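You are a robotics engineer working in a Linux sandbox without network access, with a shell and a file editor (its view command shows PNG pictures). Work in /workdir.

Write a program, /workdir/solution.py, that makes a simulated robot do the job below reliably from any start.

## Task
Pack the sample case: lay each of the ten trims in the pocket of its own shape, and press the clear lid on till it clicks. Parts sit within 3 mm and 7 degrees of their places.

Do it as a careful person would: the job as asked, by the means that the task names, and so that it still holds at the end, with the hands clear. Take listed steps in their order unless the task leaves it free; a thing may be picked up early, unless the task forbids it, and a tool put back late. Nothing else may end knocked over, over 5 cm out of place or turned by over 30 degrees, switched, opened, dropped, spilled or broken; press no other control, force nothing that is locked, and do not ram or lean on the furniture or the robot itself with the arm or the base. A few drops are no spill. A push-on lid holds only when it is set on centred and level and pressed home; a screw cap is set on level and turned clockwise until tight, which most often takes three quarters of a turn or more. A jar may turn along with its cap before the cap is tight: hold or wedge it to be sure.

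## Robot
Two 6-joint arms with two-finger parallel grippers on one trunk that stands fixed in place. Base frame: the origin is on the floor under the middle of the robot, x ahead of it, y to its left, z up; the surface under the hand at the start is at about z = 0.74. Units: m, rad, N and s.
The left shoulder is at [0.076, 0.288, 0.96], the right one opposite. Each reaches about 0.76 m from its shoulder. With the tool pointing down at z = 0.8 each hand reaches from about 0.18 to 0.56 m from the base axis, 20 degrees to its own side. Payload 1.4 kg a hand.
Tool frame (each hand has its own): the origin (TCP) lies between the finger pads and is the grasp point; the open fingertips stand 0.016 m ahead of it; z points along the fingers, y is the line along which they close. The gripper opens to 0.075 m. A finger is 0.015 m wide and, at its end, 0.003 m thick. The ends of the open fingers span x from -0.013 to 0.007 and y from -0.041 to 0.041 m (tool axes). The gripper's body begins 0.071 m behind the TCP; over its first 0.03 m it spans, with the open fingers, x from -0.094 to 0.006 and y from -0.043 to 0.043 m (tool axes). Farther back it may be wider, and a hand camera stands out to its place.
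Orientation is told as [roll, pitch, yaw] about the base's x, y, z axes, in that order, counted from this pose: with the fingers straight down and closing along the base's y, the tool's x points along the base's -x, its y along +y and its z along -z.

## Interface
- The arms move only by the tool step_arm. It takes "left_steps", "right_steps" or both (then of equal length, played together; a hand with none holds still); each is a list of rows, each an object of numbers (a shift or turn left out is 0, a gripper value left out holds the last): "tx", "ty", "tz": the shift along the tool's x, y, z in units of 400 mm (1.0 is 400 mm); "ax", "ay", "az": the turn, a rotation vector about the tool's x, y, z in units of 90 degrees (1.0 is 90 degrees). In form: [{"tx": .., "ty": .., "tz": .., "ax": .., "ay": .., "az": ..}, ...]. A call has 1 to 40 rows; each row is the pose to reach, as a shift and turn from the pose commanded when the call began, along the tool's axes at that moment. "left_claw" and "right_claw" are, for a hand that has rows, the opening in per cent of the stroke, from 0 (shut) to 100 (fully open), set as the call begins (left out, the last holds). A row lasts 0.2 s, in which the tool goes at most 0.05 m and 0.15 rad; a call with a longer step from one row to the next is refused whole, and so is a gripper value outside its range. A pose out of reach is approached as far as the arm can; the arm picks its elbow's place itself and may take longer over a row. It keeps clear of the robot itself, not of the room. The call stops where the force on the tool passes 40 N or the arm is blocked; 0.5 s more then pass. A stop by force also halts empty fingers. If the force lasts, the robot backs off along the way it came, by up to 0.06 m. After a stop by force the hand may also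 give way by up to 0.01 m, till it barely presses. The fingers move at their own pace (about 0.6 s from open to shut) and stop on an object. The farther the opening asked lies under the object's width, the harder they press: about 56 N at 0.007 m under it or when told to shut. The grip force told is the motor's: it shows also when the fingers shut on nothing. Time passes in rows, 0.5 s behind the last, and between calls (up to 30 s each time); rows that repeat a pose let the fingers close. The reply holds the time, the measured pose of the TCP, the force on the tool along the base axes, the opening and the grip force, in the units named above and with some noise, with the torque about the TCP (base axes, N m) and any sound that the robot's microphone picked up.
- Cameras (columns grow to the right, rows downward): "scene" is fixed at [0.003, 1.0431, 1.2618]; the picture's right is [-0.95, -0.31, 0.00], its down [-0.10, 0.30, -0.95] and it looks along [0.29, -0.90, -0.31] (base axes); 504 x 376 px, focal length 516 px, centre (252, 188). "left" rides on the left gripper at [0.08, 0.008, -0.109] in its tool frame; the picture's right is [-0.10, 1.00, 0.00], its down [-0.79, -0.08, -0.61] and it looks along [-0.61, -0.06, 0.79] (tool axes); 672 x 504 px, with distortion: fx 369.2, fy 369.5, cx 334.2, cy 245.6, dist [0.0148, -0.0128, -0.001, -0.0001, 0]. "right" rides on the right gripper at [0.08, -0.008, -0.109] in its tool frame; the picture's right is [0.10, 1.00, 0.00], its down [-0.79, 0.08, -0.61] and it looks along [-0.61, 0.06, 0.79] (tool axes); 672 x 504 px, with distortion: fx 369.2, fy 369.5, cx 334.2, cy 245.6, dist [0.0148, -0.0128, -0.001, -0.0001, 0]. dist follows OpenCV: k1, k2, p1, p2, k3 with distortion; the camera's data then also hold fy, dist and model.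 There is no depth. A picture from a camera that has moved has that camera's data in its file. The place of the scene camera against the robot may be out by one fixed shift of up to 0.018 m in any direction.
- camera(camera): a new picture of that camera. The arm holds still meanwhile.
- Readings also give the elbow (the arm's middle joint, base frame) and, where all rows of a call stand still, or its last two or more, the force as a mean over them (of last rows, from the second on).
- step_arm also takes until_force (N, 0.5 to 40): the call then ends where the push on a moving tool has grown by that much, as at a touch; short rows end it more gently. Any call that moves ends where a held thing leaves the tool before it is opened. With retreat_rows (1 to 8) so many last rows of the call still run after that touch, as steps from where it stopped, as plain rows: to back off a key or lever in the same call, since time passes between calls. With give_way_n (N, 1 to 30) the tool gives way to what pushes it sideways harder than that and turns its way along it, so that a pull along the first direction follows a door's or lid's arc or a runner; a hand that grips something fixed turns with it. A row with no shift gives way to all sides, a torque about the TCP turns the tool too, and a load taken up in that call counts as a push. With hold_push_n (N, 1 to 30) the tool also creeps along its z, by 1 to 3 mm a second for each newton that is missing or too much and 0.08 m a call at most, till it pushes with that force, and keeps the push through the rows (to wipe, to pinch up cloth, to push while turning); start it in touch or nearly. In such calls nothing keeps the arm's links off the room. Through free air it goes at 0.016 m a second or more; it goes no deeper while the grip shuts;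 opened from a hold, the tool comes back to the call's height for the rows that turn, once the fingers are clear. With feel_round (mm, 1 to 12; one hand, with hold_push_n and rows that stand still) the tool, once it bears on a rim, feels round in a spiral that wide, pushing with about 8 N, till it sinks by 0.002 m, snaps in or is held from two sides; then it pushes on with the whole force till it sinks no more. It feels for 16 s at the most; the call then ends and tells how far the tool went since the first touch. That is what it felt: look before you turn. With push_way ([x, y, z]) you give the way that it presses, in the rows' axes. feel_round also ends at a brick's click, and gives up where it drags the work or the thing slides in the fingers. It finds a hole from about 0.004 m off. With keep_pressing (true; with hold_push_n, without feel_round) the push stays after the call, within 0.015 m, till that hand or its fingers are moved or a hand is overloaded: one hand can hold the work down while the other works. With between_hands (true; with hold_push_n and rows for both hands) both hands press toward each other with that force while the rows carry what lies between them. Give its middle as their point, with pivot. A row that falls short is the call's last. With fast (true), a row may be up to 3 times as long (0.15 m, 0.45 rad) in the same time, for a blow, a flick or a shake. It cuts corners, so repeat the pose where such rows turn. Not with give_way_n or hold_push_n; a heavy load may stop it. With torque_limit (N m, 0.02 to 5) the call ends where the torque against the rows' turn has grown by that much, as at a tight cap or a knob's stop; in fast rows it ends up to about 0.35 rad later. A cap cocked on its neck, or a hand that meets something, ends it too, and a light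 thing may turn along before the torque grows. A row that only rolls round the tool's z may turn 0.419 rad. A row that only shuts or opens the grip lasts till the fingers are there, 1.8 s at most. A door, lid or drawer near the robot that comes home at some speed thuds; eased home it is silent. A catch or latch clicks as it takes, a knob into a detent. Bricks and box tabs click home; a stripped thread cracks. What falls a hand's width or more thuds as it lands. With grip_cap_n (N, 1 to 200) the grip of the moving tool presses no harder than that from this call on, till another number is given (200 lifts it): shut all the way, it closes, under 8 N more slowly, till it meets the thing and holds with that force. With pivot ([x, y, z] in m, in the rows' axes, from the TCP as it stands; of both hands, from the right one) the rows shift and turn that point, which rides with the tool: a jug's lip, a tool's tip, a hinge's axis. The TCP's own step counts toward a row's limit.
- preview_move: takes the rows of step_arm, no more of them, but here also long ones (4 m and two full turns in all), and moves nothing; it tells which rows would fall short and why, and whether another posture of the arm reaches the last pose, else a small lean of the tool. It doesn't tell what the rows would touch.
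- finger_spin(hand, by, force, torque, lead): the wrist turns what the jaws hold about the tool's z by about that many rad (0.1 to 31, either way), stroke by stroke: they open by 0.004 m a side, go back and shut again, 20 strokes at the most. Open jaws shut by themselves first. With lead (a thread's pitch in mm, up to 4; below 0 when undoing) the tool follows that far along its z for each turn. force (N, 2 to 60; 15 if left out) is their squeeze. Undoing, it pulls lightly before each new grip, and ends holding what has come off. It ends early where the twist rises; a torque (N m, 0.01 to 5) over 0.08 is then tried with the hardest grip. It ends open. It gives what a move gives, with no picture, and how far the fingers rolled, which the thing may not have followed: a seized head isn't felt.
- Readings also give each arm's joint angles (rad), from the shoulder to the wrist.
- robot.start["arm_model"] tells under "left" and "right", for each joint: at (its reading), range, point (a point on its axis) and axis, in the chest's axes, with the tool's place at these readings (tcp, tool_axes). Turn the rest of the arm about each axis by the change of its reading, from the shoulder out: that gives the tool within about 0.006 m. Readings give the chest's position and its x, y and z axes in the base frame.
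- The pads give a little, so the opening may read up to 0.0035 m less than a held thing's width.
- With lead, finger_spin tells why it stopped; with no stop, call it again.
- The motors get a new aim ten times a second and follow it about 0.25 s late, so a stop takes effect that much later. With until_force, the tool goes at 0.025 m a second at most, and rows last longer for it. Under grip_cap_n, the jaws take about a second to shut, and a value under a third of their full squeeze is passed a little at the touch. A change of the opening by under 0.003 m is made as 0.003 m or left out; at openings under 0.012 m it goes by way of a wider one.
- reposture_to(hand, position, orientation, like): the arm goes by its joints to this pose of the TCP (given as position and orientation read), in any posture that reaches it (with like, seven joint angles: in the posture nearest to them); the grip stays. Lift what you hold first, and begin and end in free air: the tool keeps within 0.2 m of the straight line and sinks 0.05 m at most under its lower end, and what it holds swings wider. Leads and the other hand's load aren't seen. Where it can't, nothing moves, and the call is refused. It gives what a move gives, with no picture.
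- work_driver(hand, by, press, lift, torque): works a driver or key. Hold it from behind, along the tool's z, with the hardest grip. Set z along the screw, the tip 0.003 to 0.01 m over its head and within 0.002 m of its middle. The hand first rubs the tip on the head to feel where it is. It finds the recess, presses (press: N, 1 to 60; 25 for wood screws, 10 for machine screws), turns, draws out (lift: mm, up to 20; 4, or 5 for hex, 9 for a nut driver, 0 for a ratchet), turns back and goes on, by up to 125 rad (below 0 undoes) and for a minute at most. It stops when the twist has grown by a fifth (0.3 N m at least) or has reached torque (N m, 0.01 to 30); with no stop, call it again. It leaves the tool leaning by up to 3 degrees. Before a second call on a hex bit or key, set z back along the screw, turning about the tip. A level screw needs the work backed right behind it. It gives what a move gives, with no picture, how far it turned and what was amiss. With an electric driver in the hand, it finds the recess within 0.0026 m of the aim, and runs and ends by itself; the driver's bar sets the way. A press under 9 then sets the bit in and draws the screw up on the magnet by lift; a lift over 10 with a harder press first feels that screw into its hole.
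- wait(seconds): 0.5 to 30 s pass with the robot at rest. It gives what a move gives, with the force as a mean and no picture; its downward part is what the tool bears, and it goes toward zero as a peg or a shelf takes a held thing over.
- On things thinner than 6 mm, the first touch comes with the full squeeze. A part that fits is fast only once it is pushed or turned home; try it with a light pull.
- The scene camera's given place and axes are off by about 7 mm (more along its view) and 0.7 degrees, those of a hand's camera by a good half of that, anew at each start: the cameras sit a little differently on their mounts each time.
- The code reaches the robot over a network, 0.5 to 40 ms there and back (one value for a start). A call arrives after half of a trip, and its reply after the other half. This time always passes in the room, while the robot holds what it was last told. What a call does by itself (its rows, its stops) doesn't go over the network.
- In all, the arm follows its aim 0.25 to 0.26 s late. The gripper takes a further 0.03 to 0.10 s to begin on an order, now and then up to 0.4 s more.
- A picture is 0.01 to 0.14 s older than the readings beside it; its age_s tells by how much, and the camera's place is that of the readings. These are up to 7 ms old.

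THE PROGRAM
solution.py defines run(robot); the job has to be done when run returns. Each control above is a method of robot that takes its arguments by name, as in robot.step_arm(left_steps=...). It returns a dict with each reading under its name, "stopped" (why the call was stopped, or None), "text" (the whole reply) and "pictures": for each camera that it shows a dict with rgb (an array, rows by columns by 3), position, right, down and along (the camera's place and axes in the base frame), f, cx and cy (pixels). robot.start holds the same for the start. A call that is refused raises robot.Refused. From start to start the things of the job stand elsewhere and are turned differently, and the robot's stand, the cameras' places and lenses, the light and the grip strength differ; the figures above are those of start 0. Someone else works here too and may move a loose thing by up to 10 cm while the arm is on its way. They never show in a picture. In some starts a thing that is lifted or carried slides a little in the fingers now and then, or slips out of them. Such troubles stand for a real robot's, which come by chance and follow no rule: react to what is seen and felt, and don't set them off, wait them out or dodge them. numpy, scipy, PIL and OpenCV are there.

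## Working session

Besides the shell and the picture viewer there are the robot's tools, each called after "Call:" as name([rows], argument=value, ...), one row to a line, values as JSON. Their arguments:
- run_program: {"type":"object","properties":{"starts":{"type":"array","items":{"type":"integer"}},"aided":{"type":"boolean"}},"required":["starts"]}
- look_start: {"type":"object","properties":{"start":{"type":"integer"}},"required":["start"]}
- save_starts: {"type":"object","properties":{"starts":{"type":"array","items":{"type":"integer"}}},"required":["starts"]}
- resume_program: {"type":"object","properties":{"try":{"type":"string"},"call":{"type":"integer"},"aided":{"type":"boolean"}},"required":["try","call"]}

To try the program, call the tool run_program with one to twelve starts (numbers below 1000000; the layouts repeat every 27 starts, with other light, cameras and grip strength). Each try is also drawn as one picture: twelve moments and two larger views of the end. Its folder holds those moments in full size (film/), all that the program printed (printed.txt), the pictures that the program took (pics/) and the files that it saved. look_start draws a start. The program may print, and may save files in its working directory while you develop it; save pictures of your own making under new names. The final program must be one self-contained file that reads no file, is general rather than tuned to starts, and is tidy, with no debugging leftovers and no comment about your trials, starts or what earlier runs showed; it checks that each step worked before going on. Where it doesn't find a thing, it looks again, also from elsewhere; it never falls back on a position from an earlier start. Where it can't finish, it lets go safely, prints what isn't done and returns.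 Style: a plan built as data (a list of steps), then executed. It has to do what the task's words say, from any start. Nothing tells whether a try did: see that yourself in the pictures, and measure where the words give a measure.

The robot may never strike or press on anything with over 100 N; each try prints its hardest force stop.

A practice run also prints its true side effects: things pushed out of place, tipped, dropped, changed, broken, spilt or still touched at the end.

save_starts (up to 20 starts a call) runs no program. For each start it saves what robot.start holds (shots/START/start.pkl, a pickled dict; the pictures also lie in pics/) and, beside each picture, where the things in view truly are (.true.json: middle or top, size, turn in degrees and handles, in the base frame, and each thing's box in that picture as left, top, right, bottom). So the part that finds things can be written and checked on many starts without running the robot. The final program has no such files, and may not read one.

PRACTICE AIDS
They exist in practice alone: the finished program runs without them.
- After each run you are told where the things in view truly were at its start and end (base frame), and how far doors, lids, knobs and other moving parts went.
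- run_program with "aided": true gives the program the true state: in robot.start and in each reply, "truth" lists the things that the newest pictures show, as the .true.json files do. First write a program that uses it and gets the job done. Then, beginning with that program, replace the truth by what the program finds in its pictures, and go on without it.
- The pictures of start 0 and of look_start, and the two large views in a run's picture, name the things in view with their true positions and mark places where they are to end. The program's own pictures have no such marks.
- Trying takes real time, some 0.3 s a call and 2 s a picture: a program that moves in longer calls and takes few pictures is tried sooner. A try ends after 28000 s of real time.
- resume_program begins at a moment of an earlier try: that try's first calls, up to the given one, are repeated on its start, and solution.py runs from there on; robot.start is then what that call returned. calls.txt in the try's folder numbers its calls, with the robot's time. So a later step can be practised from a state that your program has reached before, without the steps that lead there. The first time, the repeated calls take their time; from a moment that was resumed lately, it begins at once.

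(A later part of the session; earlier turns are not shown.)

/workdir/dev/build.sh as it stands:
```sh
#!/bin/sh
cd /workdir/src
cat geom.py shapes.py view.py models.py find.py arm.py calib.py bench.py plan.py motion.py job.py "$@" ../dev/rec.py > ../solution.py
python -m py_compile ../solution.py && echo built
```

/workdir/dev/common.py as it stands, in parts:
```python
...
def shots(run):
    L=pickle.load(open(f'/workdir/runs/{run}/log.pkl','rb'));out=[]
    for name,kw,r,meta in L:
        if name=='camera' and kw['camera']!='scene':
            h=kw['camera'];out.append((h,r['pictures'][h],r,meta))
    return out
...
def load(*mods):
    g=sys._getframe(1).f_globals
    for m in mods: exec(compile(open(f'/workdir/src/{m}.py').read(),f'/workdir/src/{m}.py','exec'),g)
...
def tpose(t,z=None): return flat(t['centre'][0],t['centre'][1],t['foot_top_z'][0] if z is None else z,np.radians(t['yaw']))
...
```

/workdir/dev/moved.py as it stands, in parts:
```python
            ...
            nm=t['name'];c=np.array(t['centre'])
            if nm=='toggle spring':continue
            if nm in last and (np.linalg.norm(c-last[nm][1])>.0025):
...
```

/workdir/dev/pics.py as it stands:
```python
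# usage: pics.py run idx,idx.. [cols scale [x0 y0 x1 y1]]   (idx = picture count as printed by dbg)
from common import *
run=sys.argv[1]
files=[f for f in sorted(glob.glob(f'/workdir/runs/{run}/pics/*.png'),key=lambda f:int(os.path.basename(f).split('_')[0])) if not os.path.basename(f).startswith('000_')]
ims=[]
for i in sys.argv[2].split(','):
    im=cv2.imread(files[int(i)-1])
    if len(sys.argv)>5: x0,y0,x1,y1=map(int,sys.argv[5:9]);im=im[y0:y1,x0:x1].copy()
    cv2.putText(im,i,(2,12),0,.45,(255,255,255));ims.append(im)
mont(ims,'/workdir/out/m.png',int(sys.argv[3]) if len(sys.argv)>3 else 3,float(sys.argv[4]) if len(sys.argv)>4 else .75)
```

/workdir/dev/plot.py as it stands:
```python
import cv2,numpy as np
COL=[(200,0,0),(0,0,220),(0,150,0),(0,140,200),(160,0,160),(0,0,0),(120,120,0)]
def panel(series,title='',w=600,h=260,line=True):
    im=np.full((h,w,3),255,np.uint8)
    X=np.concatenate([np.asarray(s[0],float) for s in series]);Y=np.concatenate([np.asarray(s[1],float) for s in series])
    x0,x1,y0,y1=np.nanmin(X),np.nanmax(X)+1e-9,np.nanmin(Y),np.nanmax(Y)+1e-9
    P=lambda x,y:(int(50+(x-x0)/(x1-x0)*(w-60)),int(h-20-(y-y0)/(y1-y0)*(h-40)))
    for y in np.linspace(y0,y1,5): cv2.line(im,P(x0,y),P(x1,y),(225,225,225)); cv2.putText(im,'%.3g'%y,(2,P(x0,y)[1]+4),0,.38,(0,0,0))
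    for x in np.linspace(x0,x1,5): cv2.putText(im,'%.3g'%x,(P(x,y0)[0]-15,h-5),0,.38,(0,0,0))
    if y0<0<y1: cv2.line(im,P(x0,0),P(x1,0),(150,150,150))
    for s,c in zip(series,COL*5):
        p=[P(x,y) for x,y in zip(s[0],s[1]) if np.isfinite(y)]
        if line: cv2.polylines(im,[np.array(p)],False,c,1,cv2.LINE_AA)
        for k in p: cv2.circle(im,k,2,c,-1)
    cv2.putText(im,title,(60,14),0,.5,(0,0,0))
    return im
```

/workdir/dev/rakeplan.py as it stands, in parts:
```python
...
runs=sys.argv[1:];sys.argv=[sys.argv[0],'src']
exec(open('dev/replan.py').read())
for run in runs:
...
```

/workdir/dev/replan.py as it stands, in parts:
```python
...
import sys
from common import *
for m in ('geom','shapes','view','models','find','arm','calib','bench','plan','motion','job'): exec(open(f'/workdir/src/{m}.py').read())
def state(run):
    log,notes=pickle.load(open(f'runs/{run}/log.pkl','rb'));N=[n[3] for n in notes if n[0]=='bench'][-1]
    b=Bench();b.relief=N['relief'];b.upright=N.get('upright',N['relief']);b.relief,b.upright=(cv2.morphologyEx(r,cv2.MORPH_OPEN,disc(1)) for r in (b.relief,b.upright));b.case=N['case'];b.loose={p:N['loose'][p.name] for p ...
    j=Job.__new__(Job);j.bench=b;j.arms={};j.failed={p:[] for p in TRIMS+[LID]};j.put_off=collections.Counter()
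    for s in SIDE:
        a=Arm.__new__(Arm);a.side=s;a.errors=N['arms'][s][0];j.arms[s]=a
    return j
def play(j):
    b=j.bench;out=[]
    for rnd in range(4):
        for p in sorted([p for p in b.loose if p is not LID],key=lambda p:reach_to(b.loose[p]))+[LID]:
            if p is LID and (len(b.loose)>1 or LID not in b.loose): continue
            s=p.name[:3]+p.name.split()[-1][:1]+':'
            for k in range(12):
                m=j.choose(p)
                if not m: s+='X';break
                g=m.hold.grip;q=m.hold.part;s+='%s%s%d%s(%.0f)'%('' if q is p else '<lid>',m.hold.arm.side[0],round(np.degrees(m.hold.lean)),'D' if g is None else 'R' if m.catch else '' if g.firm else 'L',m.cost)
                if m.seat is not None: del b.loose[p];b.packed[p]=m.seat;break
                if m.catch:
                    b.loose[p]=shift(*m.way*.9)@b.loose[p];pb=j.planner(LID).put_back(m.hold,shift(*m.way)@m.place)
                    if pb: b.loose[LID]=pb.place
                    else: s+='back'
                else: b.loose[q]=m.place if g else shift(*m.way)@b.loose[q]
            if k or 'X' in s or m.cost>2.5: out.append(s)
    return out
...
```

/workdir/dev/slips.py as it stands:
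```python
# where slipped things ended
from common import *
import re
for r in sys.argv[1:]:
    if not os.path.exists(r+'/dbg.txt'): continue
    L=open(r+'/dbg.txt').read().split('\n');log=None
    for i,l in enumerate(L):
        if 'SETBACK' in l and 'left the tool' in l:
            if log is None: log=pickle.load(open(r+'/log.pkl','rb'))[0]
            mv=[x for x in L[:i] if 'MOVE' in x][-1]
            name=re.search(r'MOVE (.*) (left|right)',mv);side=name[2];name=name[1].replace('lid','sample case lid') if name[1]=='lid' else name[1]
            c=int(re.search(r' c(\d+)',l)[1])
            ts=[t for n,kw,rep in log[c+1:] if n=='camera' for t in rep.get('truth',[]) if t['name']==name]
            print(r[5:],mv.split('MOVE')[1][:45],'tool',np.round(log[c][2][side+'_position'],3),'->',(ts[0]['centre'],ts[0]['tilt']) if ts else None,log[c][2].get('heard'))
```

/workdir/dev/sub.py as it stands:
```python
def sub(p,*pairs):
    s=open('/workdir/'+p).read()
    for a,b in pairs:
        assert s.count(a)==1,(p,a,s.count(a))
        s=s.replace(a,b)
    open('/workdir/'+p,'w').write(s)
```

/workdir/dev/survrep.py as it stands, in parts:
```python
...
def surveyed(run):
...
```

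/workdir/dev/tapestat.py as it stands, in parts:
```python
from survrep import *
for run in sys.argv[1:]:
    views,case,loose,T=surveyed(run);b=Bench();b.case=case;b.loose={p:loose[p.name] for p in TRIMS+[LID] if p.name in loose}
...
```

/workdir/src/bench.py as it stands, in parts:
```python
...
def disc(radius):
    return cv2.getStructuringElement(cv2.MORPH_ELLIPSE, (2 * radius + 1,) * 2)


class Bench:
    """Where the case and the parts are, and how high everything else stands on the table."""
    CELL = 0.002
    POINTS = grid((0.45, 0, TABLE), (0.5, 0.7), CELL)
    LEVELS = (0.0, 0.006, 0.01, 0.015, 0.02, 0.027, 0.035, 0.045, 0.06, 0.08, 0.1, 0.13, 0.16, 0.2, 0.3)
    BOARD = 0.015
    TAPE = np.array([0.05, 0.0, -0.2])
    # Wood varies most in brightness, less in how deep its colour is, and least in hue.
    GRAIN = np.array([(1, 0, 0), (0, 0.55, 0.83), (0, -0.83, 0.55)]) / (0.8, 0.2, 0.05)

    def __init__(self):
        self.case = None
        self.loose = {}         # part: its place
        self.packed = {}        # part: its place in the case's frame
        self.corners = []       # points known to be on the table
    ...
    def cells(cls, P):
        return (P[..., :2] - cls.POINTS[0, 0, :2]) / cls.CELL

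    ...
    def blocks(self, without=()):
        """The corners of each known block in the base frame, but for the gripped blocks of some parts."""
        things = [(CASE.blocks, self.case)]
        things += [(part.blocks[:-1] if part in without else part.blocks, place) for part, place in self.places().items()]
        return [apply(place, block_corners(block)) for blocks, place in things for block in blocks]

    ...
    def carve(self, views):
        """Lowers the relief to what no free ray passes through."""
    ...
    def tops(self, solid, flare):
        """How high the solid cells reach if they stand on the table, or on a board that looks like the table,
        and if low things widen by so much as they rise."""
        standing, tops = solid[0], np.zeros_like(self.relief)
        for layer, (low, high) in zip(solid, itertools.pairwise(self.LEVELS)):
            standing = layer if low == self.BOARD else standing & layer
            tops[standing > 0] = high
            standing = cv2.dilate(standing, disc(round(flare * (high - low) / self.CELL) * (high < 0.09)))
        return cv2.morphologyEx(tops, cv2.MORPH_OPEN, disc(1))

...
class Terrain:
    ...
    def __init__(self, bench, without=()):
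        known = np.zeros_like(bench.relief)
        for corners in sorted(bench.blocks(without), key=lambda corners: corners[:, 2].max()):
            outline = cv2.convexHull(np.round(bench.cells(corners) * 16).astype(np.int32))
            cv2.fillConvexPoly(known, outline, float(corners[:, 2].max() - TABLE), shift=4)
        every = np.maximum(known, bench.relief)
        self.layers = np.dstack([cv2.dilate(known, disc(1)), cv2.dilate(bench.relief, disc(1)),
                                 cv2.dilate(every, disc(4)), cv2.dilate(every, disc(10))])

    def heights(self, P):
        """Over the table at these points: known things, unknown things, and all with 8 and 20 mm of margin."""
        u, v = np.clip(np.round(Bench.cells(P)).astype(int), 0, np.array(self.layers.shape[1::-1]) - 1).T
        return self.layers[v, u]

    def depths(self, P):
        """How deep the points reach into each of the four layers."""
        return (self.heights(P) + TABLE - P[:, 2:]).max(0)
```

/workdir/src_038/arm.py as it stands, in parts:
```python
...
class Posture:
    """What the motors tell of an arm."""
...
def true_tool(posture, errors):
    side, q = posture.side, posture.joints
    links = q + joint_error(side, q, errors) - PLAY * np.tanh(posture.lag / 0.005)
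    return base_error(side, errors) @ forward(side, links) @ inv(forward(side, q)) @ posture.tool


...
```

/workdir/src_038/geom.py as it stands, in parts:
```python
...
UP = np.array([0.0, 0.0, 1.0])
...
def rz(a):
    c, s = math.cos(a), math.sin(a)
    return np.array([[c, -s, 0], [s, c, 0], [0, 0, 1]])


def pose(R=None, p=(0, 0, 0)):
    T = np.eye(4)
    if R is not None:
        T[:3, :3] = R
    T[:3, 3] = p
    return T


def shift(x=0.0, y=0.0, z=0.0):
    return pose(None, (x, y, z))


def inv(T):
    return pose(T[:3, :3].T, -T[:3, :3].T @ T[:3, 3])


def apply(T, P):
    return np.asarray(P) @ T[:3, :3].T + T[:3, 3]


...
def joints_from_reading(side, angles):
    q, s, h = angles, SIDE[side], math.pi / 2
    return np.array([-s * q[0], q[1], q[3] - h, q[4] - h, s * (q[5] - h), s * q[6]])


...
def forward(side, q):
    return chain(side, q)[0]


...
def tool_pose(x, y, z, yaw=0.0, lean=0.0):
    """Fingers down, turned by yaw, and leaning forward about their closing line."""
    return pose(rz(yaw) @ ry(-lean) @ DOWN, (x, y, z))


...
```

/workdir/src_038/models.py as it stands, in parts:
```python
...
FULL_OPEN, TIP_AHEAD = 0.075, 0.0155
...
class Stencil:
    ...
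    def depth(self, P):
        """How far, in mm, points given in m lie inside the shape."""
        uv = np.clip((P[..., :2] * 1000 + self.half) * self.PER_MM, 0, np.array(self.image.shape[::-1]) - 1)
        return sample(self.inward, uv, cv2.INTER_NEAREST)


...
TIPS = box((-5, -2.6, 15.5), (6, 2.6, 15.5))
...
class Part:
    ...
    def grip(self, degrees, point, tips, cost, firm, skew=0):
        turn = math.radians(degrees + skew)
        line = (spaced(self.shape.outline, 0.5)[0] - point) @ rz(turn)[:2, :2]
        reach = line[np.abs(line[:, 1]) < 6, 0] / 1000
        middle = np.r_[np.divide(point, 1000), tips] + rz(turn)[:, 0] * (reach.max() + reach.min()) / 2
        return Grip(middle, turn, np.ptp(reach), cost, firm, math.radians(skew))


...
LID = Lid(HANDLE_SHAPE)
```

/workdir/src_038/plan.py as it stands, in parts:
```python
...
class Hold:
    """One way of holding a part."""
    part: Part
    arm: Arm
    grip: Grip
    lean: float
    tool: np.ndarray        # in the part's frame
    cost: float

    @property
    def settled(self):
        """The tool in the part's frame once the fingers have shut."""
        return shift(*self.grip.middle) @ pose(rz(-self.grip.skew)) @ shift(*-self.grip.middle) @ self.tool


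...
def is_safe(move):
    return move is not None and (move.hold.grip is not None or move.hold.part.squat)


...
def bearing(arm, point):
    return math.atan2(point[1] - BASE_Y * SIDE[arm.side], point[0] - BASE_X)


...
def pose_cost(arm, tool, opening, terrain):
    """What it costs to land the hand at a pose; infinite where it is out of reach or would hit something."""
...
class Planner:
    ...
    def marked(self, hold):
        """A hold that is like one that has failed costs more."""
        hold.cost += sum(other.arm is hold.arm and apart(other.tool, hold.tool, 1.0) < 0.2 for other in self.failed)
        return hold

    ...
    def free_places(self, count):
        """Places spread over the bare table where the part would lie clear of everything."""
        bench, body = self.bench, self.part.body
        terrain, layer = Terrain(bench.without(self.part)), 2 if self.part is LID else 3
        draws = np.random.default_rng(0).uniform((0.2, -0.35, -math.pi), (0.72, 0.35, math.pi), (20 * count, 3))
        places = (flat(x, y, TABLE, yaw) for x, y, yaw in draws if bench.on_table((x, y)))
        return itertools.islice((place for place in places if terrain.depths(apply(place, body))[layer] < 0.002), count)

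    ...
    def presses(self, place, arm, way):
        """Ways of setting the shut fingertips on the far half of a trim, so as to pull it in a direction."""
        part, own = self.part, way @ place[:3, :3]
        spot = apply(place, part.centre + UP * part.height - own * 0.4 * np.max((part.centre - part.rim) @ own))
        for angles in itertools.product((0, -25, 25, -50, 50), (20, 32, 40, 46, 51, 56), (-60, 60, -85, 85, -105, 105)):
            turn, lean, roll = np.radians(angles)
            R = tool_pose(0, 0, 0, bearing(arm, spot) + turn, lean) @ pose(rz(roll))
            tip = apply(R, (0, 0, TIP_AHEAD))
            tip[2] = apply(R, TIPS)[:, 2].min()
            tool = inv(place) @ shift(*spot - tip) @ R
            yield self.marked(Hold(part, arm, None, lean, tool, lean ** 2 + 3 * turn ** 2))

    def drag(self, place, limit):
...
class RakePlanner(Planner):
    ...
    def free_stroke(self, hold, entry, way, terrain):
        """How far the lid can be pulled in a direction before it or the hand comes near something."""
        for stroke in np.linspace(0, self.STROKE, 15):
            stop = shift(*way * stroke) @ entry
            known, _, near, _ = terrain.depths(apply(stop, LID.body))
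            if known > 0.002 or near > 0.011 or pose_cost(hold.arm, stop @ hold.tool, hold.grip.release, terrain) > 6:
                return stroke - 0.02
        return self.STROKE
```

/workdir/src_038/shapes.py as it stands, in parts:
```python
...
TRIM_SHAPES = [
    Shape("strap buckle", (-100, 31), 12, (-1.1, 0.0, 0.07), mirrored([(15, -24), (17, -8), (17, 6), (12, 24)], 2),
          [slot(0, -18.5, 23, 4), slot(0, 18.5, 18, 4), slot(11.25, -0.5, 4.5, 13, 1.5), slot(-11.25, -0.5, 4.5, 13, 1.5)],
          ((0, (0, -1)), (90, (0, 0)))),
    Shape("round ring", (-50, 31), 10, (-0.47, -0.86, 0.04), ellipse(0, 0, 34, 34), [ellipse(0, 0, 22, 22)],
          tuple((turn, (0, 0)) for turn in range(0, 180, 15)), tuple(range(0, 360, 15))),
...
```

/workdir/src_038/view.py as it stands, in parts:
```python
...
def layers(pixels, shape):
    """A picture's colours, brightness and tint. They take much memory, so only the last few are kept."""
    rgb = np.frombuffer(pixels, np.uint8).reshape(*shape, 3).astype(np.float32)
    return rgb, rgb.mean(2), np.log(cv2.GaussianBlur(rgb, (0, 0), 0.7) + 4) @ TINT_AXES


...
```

View /workdir/out/m.png

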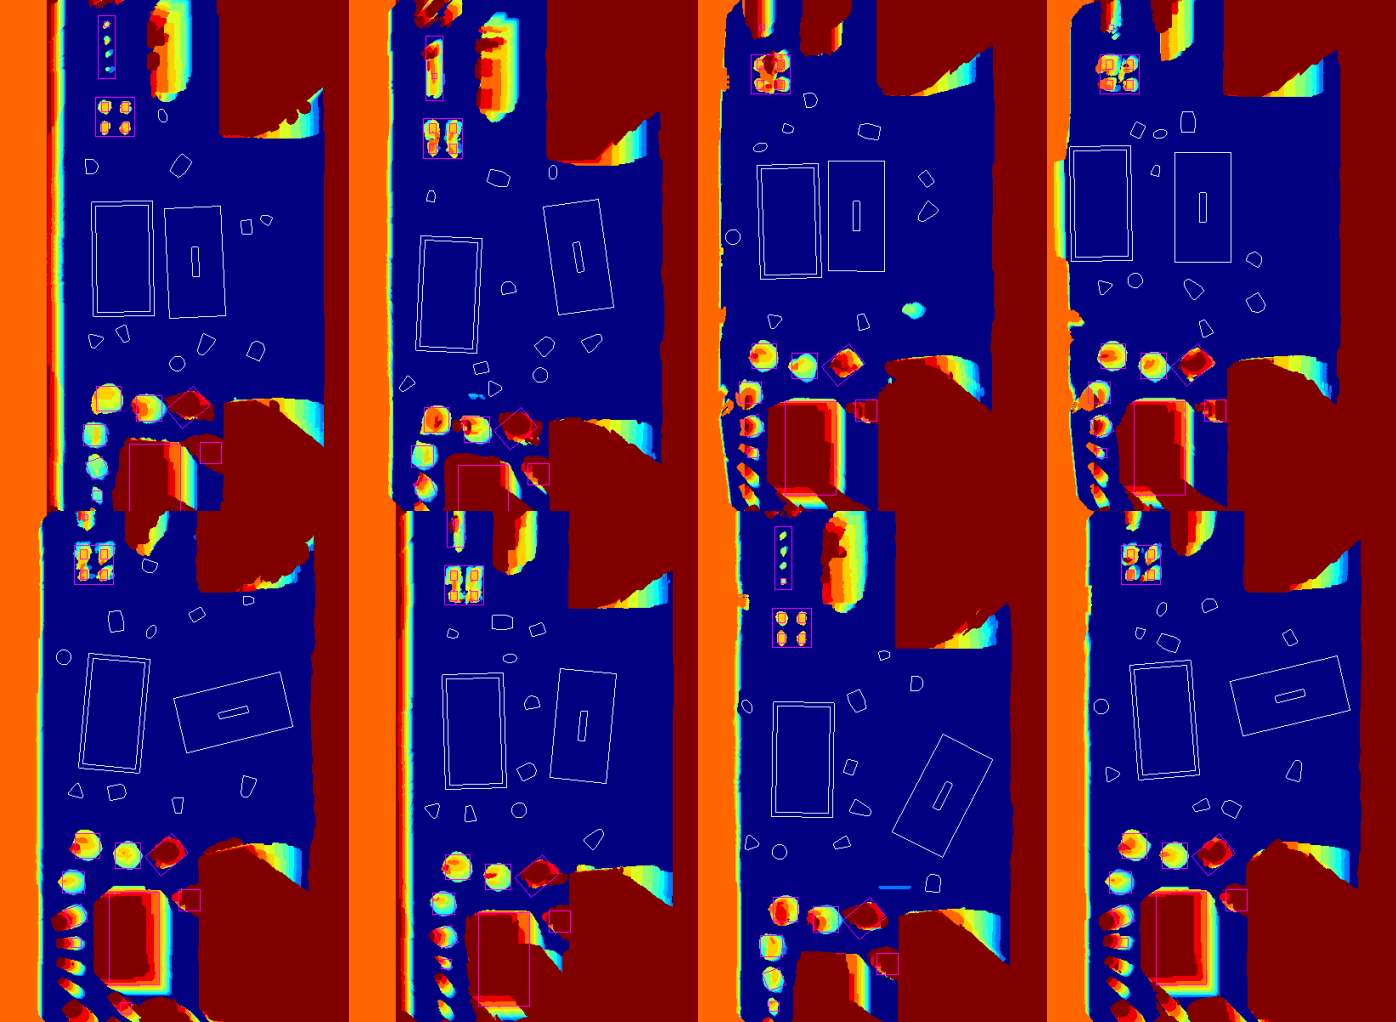

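```bash
cd /workdir && export PYTHONPATH=$PYTHONPATH:dev && python - <<'E'
from sub import sub
sub('src/bench.py',
('''            standing = layer if low == self.BOARD else standing & layer
''','''            standing = layer & (standing | (low == self.BOARD) & self.NEAR)
'''),
('''    BOARD = 0.015
''','''    BOARD, NEAR = 0.015, POINTS[..., 0] < 0.7       # the thickest board, and where things on one can be told
'''),
('''                                 cv2.dilate(every, disc(4)), cv2.dilate(every, disc(10))])
''','''                                 cv2.dilate(every, disc(4)), cv2.dilate(every, disc(10))])
        self.foreign = cv2.dilate((bench.relief > 0.011).astype(np.uint8), disc(16))
'''),
('''    def heights(self, P):
        """Over the table at these points: known things, unknown things, and all with 8 and 20 mm of margin."""
        u, v = np.clip(np.round(Bench.cells(P)).astype(int), 0, np.array(self.layers.shape[1::-1]) - 1).T
        return self.layers[v, u]
''','''    def index(self, P):
        return tuple(np.clip(np.round(Bench.cells(P)[:, ::-1]).astype(int), 0, np.subtract(self.foreign.shape, 1)).T)

    def heights(self, P):
        """Over the table at these points: known things, unknown things, and all with 8 and 20 mm of margin."""
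        return self.layers[self.index(P)]

    def is_free(self, P, layer):
        """Whether points on the table are clear in a layer, and well away from what does not belong to the job."""
        return self.depths(P)[layer] < 0.002 and not self.foreign[self.index(P)].any()
'''))
sub('src/plan.py',
('''if terrain.depths(apply(place, body))[layer] < 0.002), count)''','''if terrain.is_free(apply(place, body), layer)), count)'''),
('''            known, _, near, _ = terrain.depths(apply(stop, LID.body))
            if known > 0.002 or near > 0.011 or pose_cost(hold.arm, stop @ hold.tool, hold.grip.release, terrain) > 6:
''','''            cost = pose_cost(hold.arm, stop @ hold.tool, hold.grip.release, terrain)
            if cost > 6 or not terrain.is_free(apply(stop, LID.body), 0):
'''))
s=open('dev/replan.py').read()
s=s.replace("from common import *\nfor m in ('geom','shapes','view','models','find','arm','calib','bench','plan','motion','job'): exec(open(f'/workdir/src/{m}.py').read())\n","from survrep import *\n")
s=s.replace(";b.corners=b.blocks()\n",";b.corners=b.blocks()\n    b2=Bench();b2.case=b.case;b2.loose=b.loose;b2.carve(surveyed(run)[0]);b.relief,b.upright=b2.relief,b2.upright\n")
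open('dev/replan.py','w').write(s)
E
echo "034_start54 038_start109 037_start110 034_start57 038_start112 037_start113 038_start114 037_start115 034_start62 037_start117 033_start64 038_start146 035_start93 038_start121" > out/l1; echo "033_start68 038_start123 037_start124 033_start71 033_start72 033_start73 033_start74 033_start75 037_start130 038_start131 037_start132 034_start79 034_start80" > out/l2
(python dev/replan.py $(cat out/l1) > out/a.txt 2>&1 & python dev/replan.py $(cat out/l2) > out/b.txt 2>&1; wait); cat out/a.txt out/b.txt
```

```text
Still running in the background as job /tmp/bash_jobs.1000/64ce3cdb25bb (pid 3227).
```

```bash
cd /workdir && cat out/a.txt out/b.txt
```

```text
034_start54 strb:l10(3)l0(0) oval:l28(3)l0(0) halr:r41(5)r0(0) 29s
038_start109 oval:X bele:l46(4)l10(0) ladl:r41(5)r0(0) oval:r20D(4)l-12(2) lidl:r56L(7)r10(0) 40s
037_start110 trir:r-12(3)l0(0) bele:l35(5)l0(0) strh:r51L(7)l0(0) 22s
034_start57 strh:r41(5)l10(0) strs:l35(3) lidl:l60L(8)l-12(0) 22s
038_start112 halr:l20(3)l0(0) ladl:r35(4)r0(0) wedl:l46D(3)l40D(3)l41(5)l0(0) lidl:r51(5)r10(0) 41s
037_start113 rour:r-24(7) strh:r46(4)r0(0) bele:l46(5)l0(0) lidl:r46(4)l0(0) 28s
038_start114 trir:r0(4)l-18(1) wedl:r0(4)l-12(1) ladl:r28(4)l0(0) halr:r46(5)r10(0) 19s
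037_start115 wedl:r20(3)r0(0) strb:l20(3)l0(0) strh:r20(3)r0(0) rour:r46(5)r0(0) lidl:l65L(14)l35(2) 59s
034_start62 halr:r51D(6)l-18(3)l0(0) strh:l51D(5)l-18(0) wedl:r51(6)r10(0) 29s
037_start117 ladl:r41(4)r0(0) strs:l46(5)l10(0) strh:l41(5)l0(0) 25s
033_start64 halr:l0(3)l0(0) bele:l28(4)l0(0) ladl:r28(4)r0(0) trir:r51D(4)r41(5)r0(0) 31s
038_start146 ladl:r51L(8)r0(0) strs:l46D(4)l46D(3)l40D(3)l41(5)r0(0) bele:X bele:<lid>l60R(5)l46(5)r0(0) lidl:l51(6)l20(1) 51s
035_start93 wedl:l-12L(16)l0(0) bele:l35(3) ladl:r51L(7)r0(0) 23s
038_start121 wedl:r-18(3)r0(0) trir:r35(3) oval:X strh:r51(5)r0(0) oval:<lid>r51L(8)l40D(1)l32D(1)l32D(1)l46L(7)l0(0) 56s
033_start68 ladl:r40D(5)r41(5)r0(0) oval:l41(4)l0(0) lidl:r41(4)r0(0) 41s
038_start123 halr:l32D(2)l0(5) strs:l46(4)l10(0) bele:X strh:r56D(4)r46D(3)r51(6)l20(1) bele:l56D(5)l56D(3)l51D(3)l46D(3)<lid>l51(6)l46D(2)l51(6)l10(0) 124s
037_start124 strb:l35(3) oval:l35(4)l-12(1) strs:r41L(7)l0(0) ladl:r51D(3)l46D(3)r51L(8)r0(0) 48s
033_start71 halr:l51(5)l0(0) wedl:r10(3)l0(0) ladl:r41(4)r10(0) lidl:l51(5)l0(0) 22s
033_start72 wedl:r-18(3)r0(0) trir:r-18(3)r0(0) bele:l-12(3) halr:l-12(4) strs:l32D(6)l46L(8)r10(0) 34s
033_start73 bele:l-18(6)l0(0) strh:r20(3)r0(0) strs:r41(5)r0(0) lidl:l-24(3)l-12(0) 38s
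033_start74 halr:l-24(4)l0(0) bele:l41L(7)l0(0) wedl:r-30(4)r0(0) lidl:l41(4)l0(0) 31s
033_start75 strh:r0(3) wedl:r32D(4)r41(5)r10(0) 28s
037_start130 ladl:r51(7)l0(0) wedl:r40D(2)r51L(8)r20(1) strs:l51(5)l10(0) rour:r46D(4)r40D(3)r41(7)l0(0) 96s
038_start131 strh:r51D(6)r51L(9)l-18(1) lidl:l46L(7)l-12(1) 24s
037_start132 ladl:r28(3)r10(0) strs:l46(5)l0(0) strh:r51D(4)r51D(3)l51(6)l10(0) lidl:l51(5)l10(0) 47s
034_start79 bele:l35(3) rour:r35(3) strh:r51(5)r10(0) 25s
034_start80 oval:X bele:l41(5)l10(0) strs:l41(4)l10(0) ladl:r46(4)r0(0) oval:l32D(1)l-36(3) 36s
```

```bash
cd /workdir && export PYTHONPATH=$PYTHONPATH:dev && cat > dev/foreign.py <<'E'
# foreign things that moved at all; and the case
from common import *
load('geom','shapes')
own=[s.name for s in TRIM_SHAPES]+['sample case lid']
for r in sys.argv[1:]:
    log=pickle.load(open(r+'/log.pkl','rb'))[0];first={};out={}
    for i,(n,kw,rep) in enumerate(log):
        seen=[t for t in rep.get('truth',[]) if 'centre' in t and t['name'] not in own]
        for t in seen:
            if t['name'] in('toggle spring','battery'): continue
            a=first.setdefault(t['name'],t);d=np.linalg.norm(np.subtract(a['centre'],t['centre']))
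            if (d>.0025 or abs(a['yaw']-t['yaw'])>2) and t['name'] not in out: out[t['name']]='c%d %.0fmm'%(i,d*1e3)
    if out: print(r[5:],out)
E
python dev/foreign.py runs/03[3-8]_start*; grep -n "MOVE\|SETBACK\|dragged" runs/038_start123/dbg.txt | cut -c1-150 | sed -n 8,70p
```

```text
033_start75 {'separator leaflet': 'c807 3mm'}
034_start77 {'separator drum': 'c499 31mm'}
038_start146 {'blue toggle button': 'c576 18mm', 'yellow toggle button': 'c576 12mm', 'button holder': 'c576 16mm', 'red toggle button': 'c576 21mm', 'green toggle button': 'c659 18mm'}
038_start173 {'blue toggle button': 'c621 13mm', 'yellow toggle button': 'c621 8mm', 'button holder': 'c621 11mm', 'red toggle button': 'c621 15mm'}
038_start200 {'blue toggle button': 'c691 17mm', 'yellow toggle button': 'c691 12mm', 'button holder': 'c691 16mm', 'red toggle button': 'c691 21mm'}
183:461s c323 p77 SETBACK the wedge cord lock does not go into its seat
189:480s c339 p79 MOVE wedge cord lock left 0 90 firm direct 0.0062
207:521s c370 p85 MOVE strap slider left 35 90 firm direct 2.9226
226:579s c411 p94 MOVE strap hook right 56 drag 3.7039
233:620s c433 p97   dragged [-0.0032 -0.0031 -0.0002] [-0.0209 -0.008 0]
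234:620s c433 p97 SETBACK the strap hook did not follow the fingertips
236:620s c433 p97 MOVE strap hook right 51 drag 3.9356
243:651s c452 p100   dragged [0.001 -0.0096 0.0003] [-0.0209 -0.008 0]
244:651s c452 p100 SETBACK the strap hook did not follow the fingertips
246:653s c454 p100 MOVE strap hook right 51 drag 4.406
252:679s c471 p103   dragged [0.0013 -0.0016 -0.0001] [-0.0197 -0.0073 0]
253:679s c471 p103 SETBACK the strap hook did not follow the fingertips
255:680s c473 p103 MOVE strap hook right 56 drag 4.616
261:709s c492 p106   dragged [0.0047 -0.0103 -0.0003] [-0.0191 -0.0071 0]
262:709s c492 p106 SETBACK the strap hook did not follow the fingertips
283:775s c532 p114 MOVE bell cord end left 56 drag 4.8058
286:809s c540 p115 SETBACK the bell cord end has moved
288:809s c540 p115 MOVE bell cord end left 56 drag 4.3081
295:845s c559 p118   dragged [-0.0105 -0.0011 0.0002] [-0.0123 -0.008 0]
296:845s c559 p118 MOVE bell cord end left 51 drag 4.3244
302:880s c578 p121   dragged [-0.0017 -0.0002 0.0006] [-0.0123 -0.008 0]
303:880s c578 p121 SETBACK the bell cord end did not follow the fingertips
305:880s c578 p121 MOVE bell cord end left 56 drag 4.3779
311:913s c597 p124   dragged [-0.0084 -0.0027 0.0004] [-0.0123 -0.008 0]
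312:913s c597 p124 MOVE lid left 51 90 firm rake 5.4443
326:1004s c639 p130 MOVE bell cord end left 40 drag 2.9756
332:1047s c658 p133   dragged [-0.0068 0.001 0.0001] [-0.0119 -0.0018 0]
333:1047s c658 p133 MOVE bell cord end left 40 drag 2.8819
339:1073s c677 p136   dragged [-0.0079 -0.001 0.0007] [-0.012 -0.0019 0]
340:1073s c677 p136 MOVE bell cord end left 32 drag 2.6545
346:1102s c696 p139   dragged [-0.0084 0.0017 0.0002] [-0.0118 -0.0019 0]
347:1102s c696 p139 MOVE bell cord end left 32 drag 2.5348
353:1128s c715 p142   dragged [-0.009 0.0007 0.0006] [-0.0119 -0.002 0]
354:1128s c715 p142 MOVE bell cord end left 32 drag 2.464
360:1155s c734 p145   dragged [-0.0089 -0.0014 0] [-0.0119 -0.002 0]
361:1155s c734 p145 MOVE bell cord end left 40 drag 1.5334
367:1185s c753 p148   dragged [-0.0079 0.0012 0.0004] [-0.0135 0.0037 0]
368:1185s c753 p148 MOVE bell cord end left 46 0 firm relay 5.3161
378:1223s c781 p152 MOVE bell cord end left 10 0 firm direct 0.1272
395:1255s c809 p158 MOVE strap hook right 46 drag 5.9739
402:1295s c833 p161   dragged [0.0006 -0.0012 0] [-0.0166 0.0016 0]
403:1295s c833 p161 SETBACK the strap hook did not follow the fingertips
405:1296s c835 p161 MOVE strap hook right 56 drag 5.8774
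411:1324s c854 p164   dragged [-0.0124 -0.0049 0] [-0.018 -0.0064 0]
412:1324s c854 p164 MOVE strap hook right 51 98 loose relay 8.1667
424:1364s c884 p168 MOVE strap hook right 28 90 firm direct 1.2609
460:1450s c943 p181 MOVE lid left -12 90 firm direct 0.5189
```

```bash
cd /workdir && export PYTHONPATH=$PYTHONPATH:dev && python - <<'E'
import sys
sys.path.insert(0,'dev')
from common import *
load('geom','shapes','view','models','find','arm')
log,notes=pickle.load(open('runs/038_start123/log.pkl','rb'));E=[n[3] for n in notes if n[0]=='bench'][-1]['arms']
for i in list(range(418,493))+list(range(820,855)):
    n,kw,rep=log[i]
    if n!='step_arm' or 'right_steps' not in kw: continue
    q=joints_from_reading('right',rep['right_joint angles']);T=true_tool(Posture('right',q,q*0,forward('right',q)),E['right'][0])
    x=[x for x in rep.get('truth',[]) if x['name']=='strap hook']
    if not x or rep['right_width']>.01: continue
    x=x[0];P=apply(T,TIPS);p=P[P[:,2].argmin()];L=apply(inv(tpose(x)),p)
    print(i,len(kw['right_steps']),'tip in hook',np.round(L*1e3),x['centre'],x['yaw'],x['tilt'],rep['right_contact_force'])
E
python dev/pics.py 038_start123 96,97,99,100,102,103 3 0.75
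```

```text
424 1 tip in hook [ -6. -10.  37.] [0.71, -0.048, 0.745] 163.0 0 [-5.2, -1.2, 0.6]
426 18 tip in hook [ -6. -11.  10.] [0.71, -0.048, 0.745] 163.0 0 [-7.0, -2.9, 2.2]
428 14 tip in hook [12. -2.  9.] [0.707, -0.05, 0.745] 164.0 0 [3.6, 1.0, -2.2]
430 5 tip in hook [12. -1. 84.] [0.707, -0.05, 0.745] 164.0 0 [5.2, 2.2, -1.9]
443 1 tip in hook [-7. -8. 37.] [0.707, -0.05, 0.745] 164.0 0 [-4.0, -1.1, 2.3]
445 18 tip in hook [-2. -9.  8.] [0.707, -0.05, 0.745] 164.0 0 [-6.0, -1.8, 1.3]
447 14 tip in hook [19. -6.  1.] [0.706, -0.058, 0.745] 168.0 0 [3.3, 1.8, -1.3]
449 5 tip in hook [23. -4. 69.] [0.706, -0.058, 0.745] 168.0 0 [-0.4, -0.8, -2.9]
462 1 tip in hook [ -4. -10.  33.] [0.706, -0.058, 0.745] 168.0 0 [-6.8, -2.7, 2.4]
464 18 tip in hook [ -5. -12.   7.] [0.706, -0.058, 0.745] 168.0 0 [-5.9, -2.6, 2.5]
466 14 tip in hook [18.  1.  0.] [0.707, -0.058, 0.745] 170.0 0 [3.4, 2.2, -1.2]
468 5 tip in hook [21.  4. 70.] [0.707, -0.058, 0.745] 170.0 0 [3.0, 1.1, -1.5]
483 1 tip in hook [-4. -8. 31.] [0.707, -0.058, 0.745] 170.0 0 [-6.6, -3.3, 1.7]
485 18 tip in hook [-5. -8. 10.] [0.707, -0.058, 0.745] 170.0 0 [-6.5, -2.0, 1.9]
487 14 tip in hook [21. -5. -1.] [0.711, -0.066, 0.745] 170.0 0 [4.6, 3.2, -3.1]
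489 5 tip in hook [20. -3. 76.] [0.711, -0.066, 0.745] 170.0 0 [4.4, 1.7, -2.5]
824 1 tip in hook [-7. -4. 33.] [0.711, -0.066, 0.745] 170.0 0 [-7.2, -2.5, 0.9]
826 18 tip in hook [-4. -7.  9.] [0.711, -0.066, 0.745] 170.0 0 [-6.8, -2.3, 2.0]
828 13 tip in hook [20. -6. -0.] [0.712, -0.068, 0.745] 173.0 0 [2.8, 1.5, -1.9]
830 5 tip in hook [19. -6. 78.] [0.712, -0.068, 0.745] 173.0 0 [-0.7, -0.4, -1.9]
845 1 tip in hook [-5. -9. 36.] [0.712, -0.068, 0.745] 173.0 0 [-3.9, -2.0, 1.2]
847 18 tip in hook [-3. -9.  8.] [0.712, -0.068, 0.745] 173.0 0 [-6.1, -2.2, 1.4]
849 14 tip in hook [  2. -10.   9.] [0.7, -0.074, 0.745] 174.0 0 [3.8, 2.2, -0.8]
851 5 tip in hook [  3. -10.  83.] [0.7, -0.074, 0.745] 174.0 0 [3.4, 1.6, -1.8]
```

View /workdir/out/m.png

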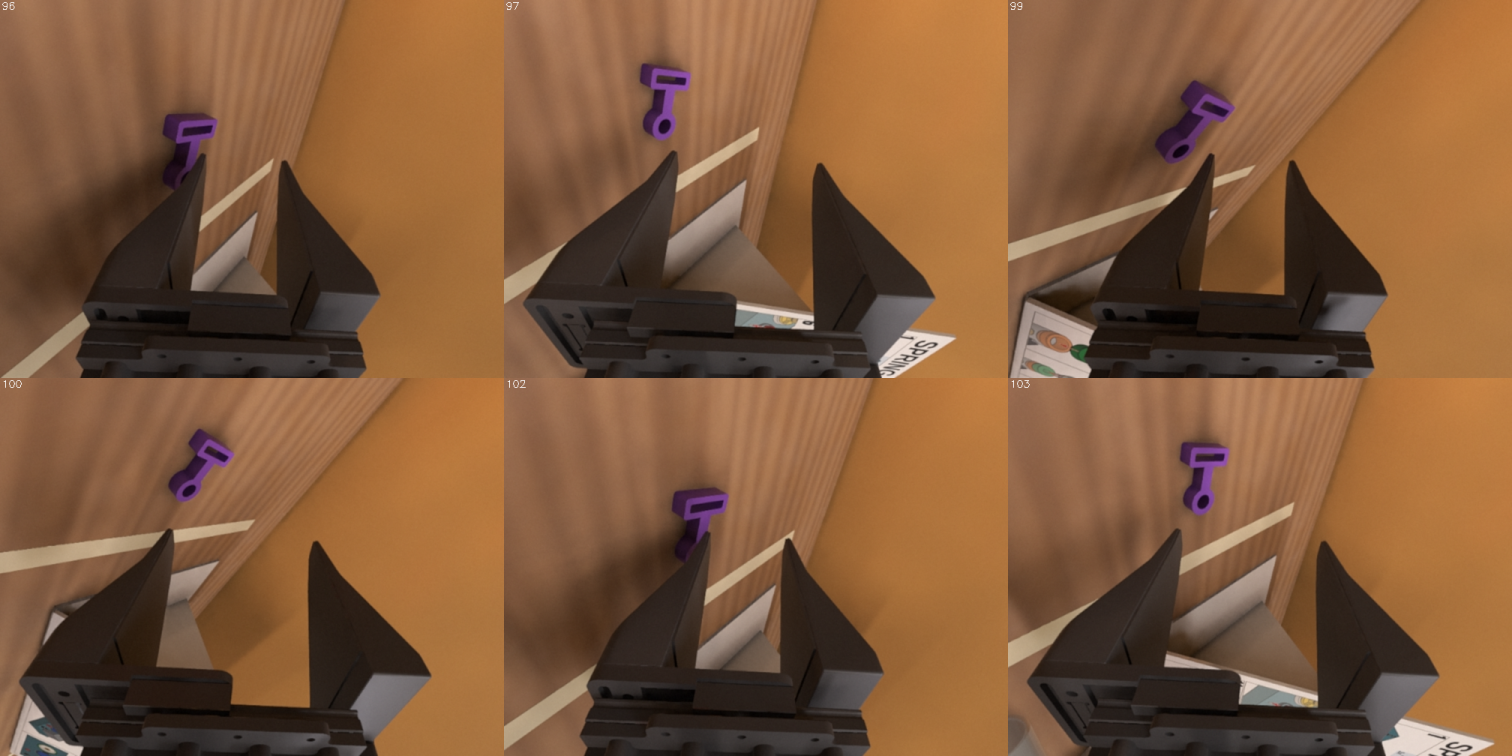

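```bash
cd /workdir && export PYTHONPATH=$PYTHONPATH:dev && python - <<'E'
from sub import sub
sub('src/plan.py',
('''    tool: np.ndarray        # in the part's frame
    cost: float
''','''    tool: np.ndarray        # in the part's frame
    cost: float
    risky: bool = False     # whether it may topple the part
'''),
('''    return move is not None and (move.hold.grip is not None or move.hold.part.squat)
''','''    return move is not None and not move.hold.risky
'''),
('''        """Ways of setting the shut fingertips on the far half of a trim, so as to pull it in a direction."""
        part, own = self.part, way @ place[:3, :3]
        spot = apply(place, part.centre + UP * part.height - own * 0.4 * np.max((part.centre - part.rim) @ own))
        for angles in itertools.product((0, -25, 25, -50, 50), (20, 32, 40, 46, 51, 56), (-60, 60, -85, 85, -105, 105)):
            turn, lean, roll = np.radians(angles)
            R = tool_pose(0, 0, 0, bearing(arm, spot) + turn, lean) @ pose(rz(roll))
            tip = apply(R, (0, 0, TIP_AHEAD))
            tip[2] = apply(R, TIPS)[:, 2].min()
            tool = inv(place) @ shift(*spot - tip) @ R
            yield self.marked(Hold(part, arm, None, lean, tool, lean ** 2 + 3 * turn ** 2))
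''','''        """Ways of setting the shut fingertips behind a trim, or else on its far half, to pull it in a direction."""
        part, own = self.part, way @ place[:3, :3]
        line = part.centre + UP * part.height - np.outer(np.arange(0, 0.03, 0.0005), own)
        edge = line[np.flatnonzero(part.stencil.depth(line) > -1.5)[-1]]
        on_top = line[0] - own * 0.4 * np.max((part.centre - part.rim) @ own)
        for angles in itertools.product((0, -25, 25, -50, 50), (20, 32, 40, 46, 51, 56), (-60, 60, -85, 85, -105, 105)):
            turn, lean, roll = np.radians(angles)
            R = tool_pose(0, 0, 0, bearing(arm, place[:3, 3]) + turn, lean) @ pose(rz(roll))
            tip = apply(R, (0, 0, TIP_AHEAD))
            tip[2] = apply(R, TIPS)[:, 2].min()
            for spot in (edge - 0.005 * own, on_top):
                tool, risky = inv(place) @ shift(*apply(place, spot) - tip) @ R, spot is on_top and not part.squat
                cost = lean ** 2 + 3 * turn ** 2 + (spot is on_top) + 2 * risky
                yield self.marked(Hold(part, arm, None, lean, tool, cost, risky))
'''))
s=open('dev/replan.py').read()
s=s.replace("'D' if g is None else","('D!' if m.hold.risky else 'H' if q.stencil.depth(apply(m.hold.tool,np.array([[0,0,TIP_AHEAD]])))[0]<-4 else 'D') if g is None else")
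open('dev/replan.py','w').write(s)
E
(python dev/replan.py 038_start146 038_start123 038_start109 038_start112 > out/a.txt 2>&1 & python dev/replan.py 038_start121 037_start124 037_start130 037_start132 034_start80 > out/b.txt 2>&1; wait); cat out/a.txt out/b.txt
```

```text
038_start146 ladl:r51L(8)r0(0) strs:l46H(4)l46H(3)l46H(3)l41(5)r0(0) bele:X bele:<lid>r46L(7)l56H(5)l56H(4)l56H(3)l51(6)l20(1) 66s
038_start123 halr:l40H(3)l0(5) strs:l46(4)l10(0) bele:l56H(5)l56H(5)l56H(3)l51H(3)l56H(2)l51H(2)l51H(2)l41(5)l0(0) strh:r56H(4)r56H(4)r51L(8)l20(1) lidl:l51(5)l10(0) 94s
038_start109 oval:r32H(5)l-12(2) bele:l46(4)l10(0) ladl:r41(5)r0(0) lidl:r56L(7)r10(0) 31s
038_start112 halr:l20(3)l0(0) ladl:r35(4)r0(0) wedl:l51H(3)l40H(3)l41(5)l0(0) lidl:r51(5)r10(0) 42s
038_start121 wedl:r-18(3)r0(0) trir:r35(3) oval:l32H(2)l32H(2)l40H(1)l46L(7)l0(0) strh:r51(5)r0(0) lidl:r51L(8)r0(0) 42s
037_start124 strb:l35(3) oval:l35(4)l-12(1) strs:r41L(7)l0(0) ladl:r51H(4)r46H(3)r46H(2)r41L(7)l0(0) 67s
037_start130 ladl:r51(7)l0(0) wedl:r46H(2)r51L(8)r20(1) strs:l51(5)l10(0) rour:r51H(4)r46H(3)r41L(7)r0(0) 102s
037_start132 ladl:r28(3)r10(0) strs:l46(5)l0(0) strh:r56H(4)r51H(3)l51(6)l10(0) lidl:l51(5)l10(0) 48s
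034_start80 oval:l32H(2)l-36(3) bele:l41(5)l10(0) strs:l41(4)l10(0) ladl:r46(4)r0(0) 30s
```

```bash
cd /workdir && dev/build.sh
```

```text
built
```

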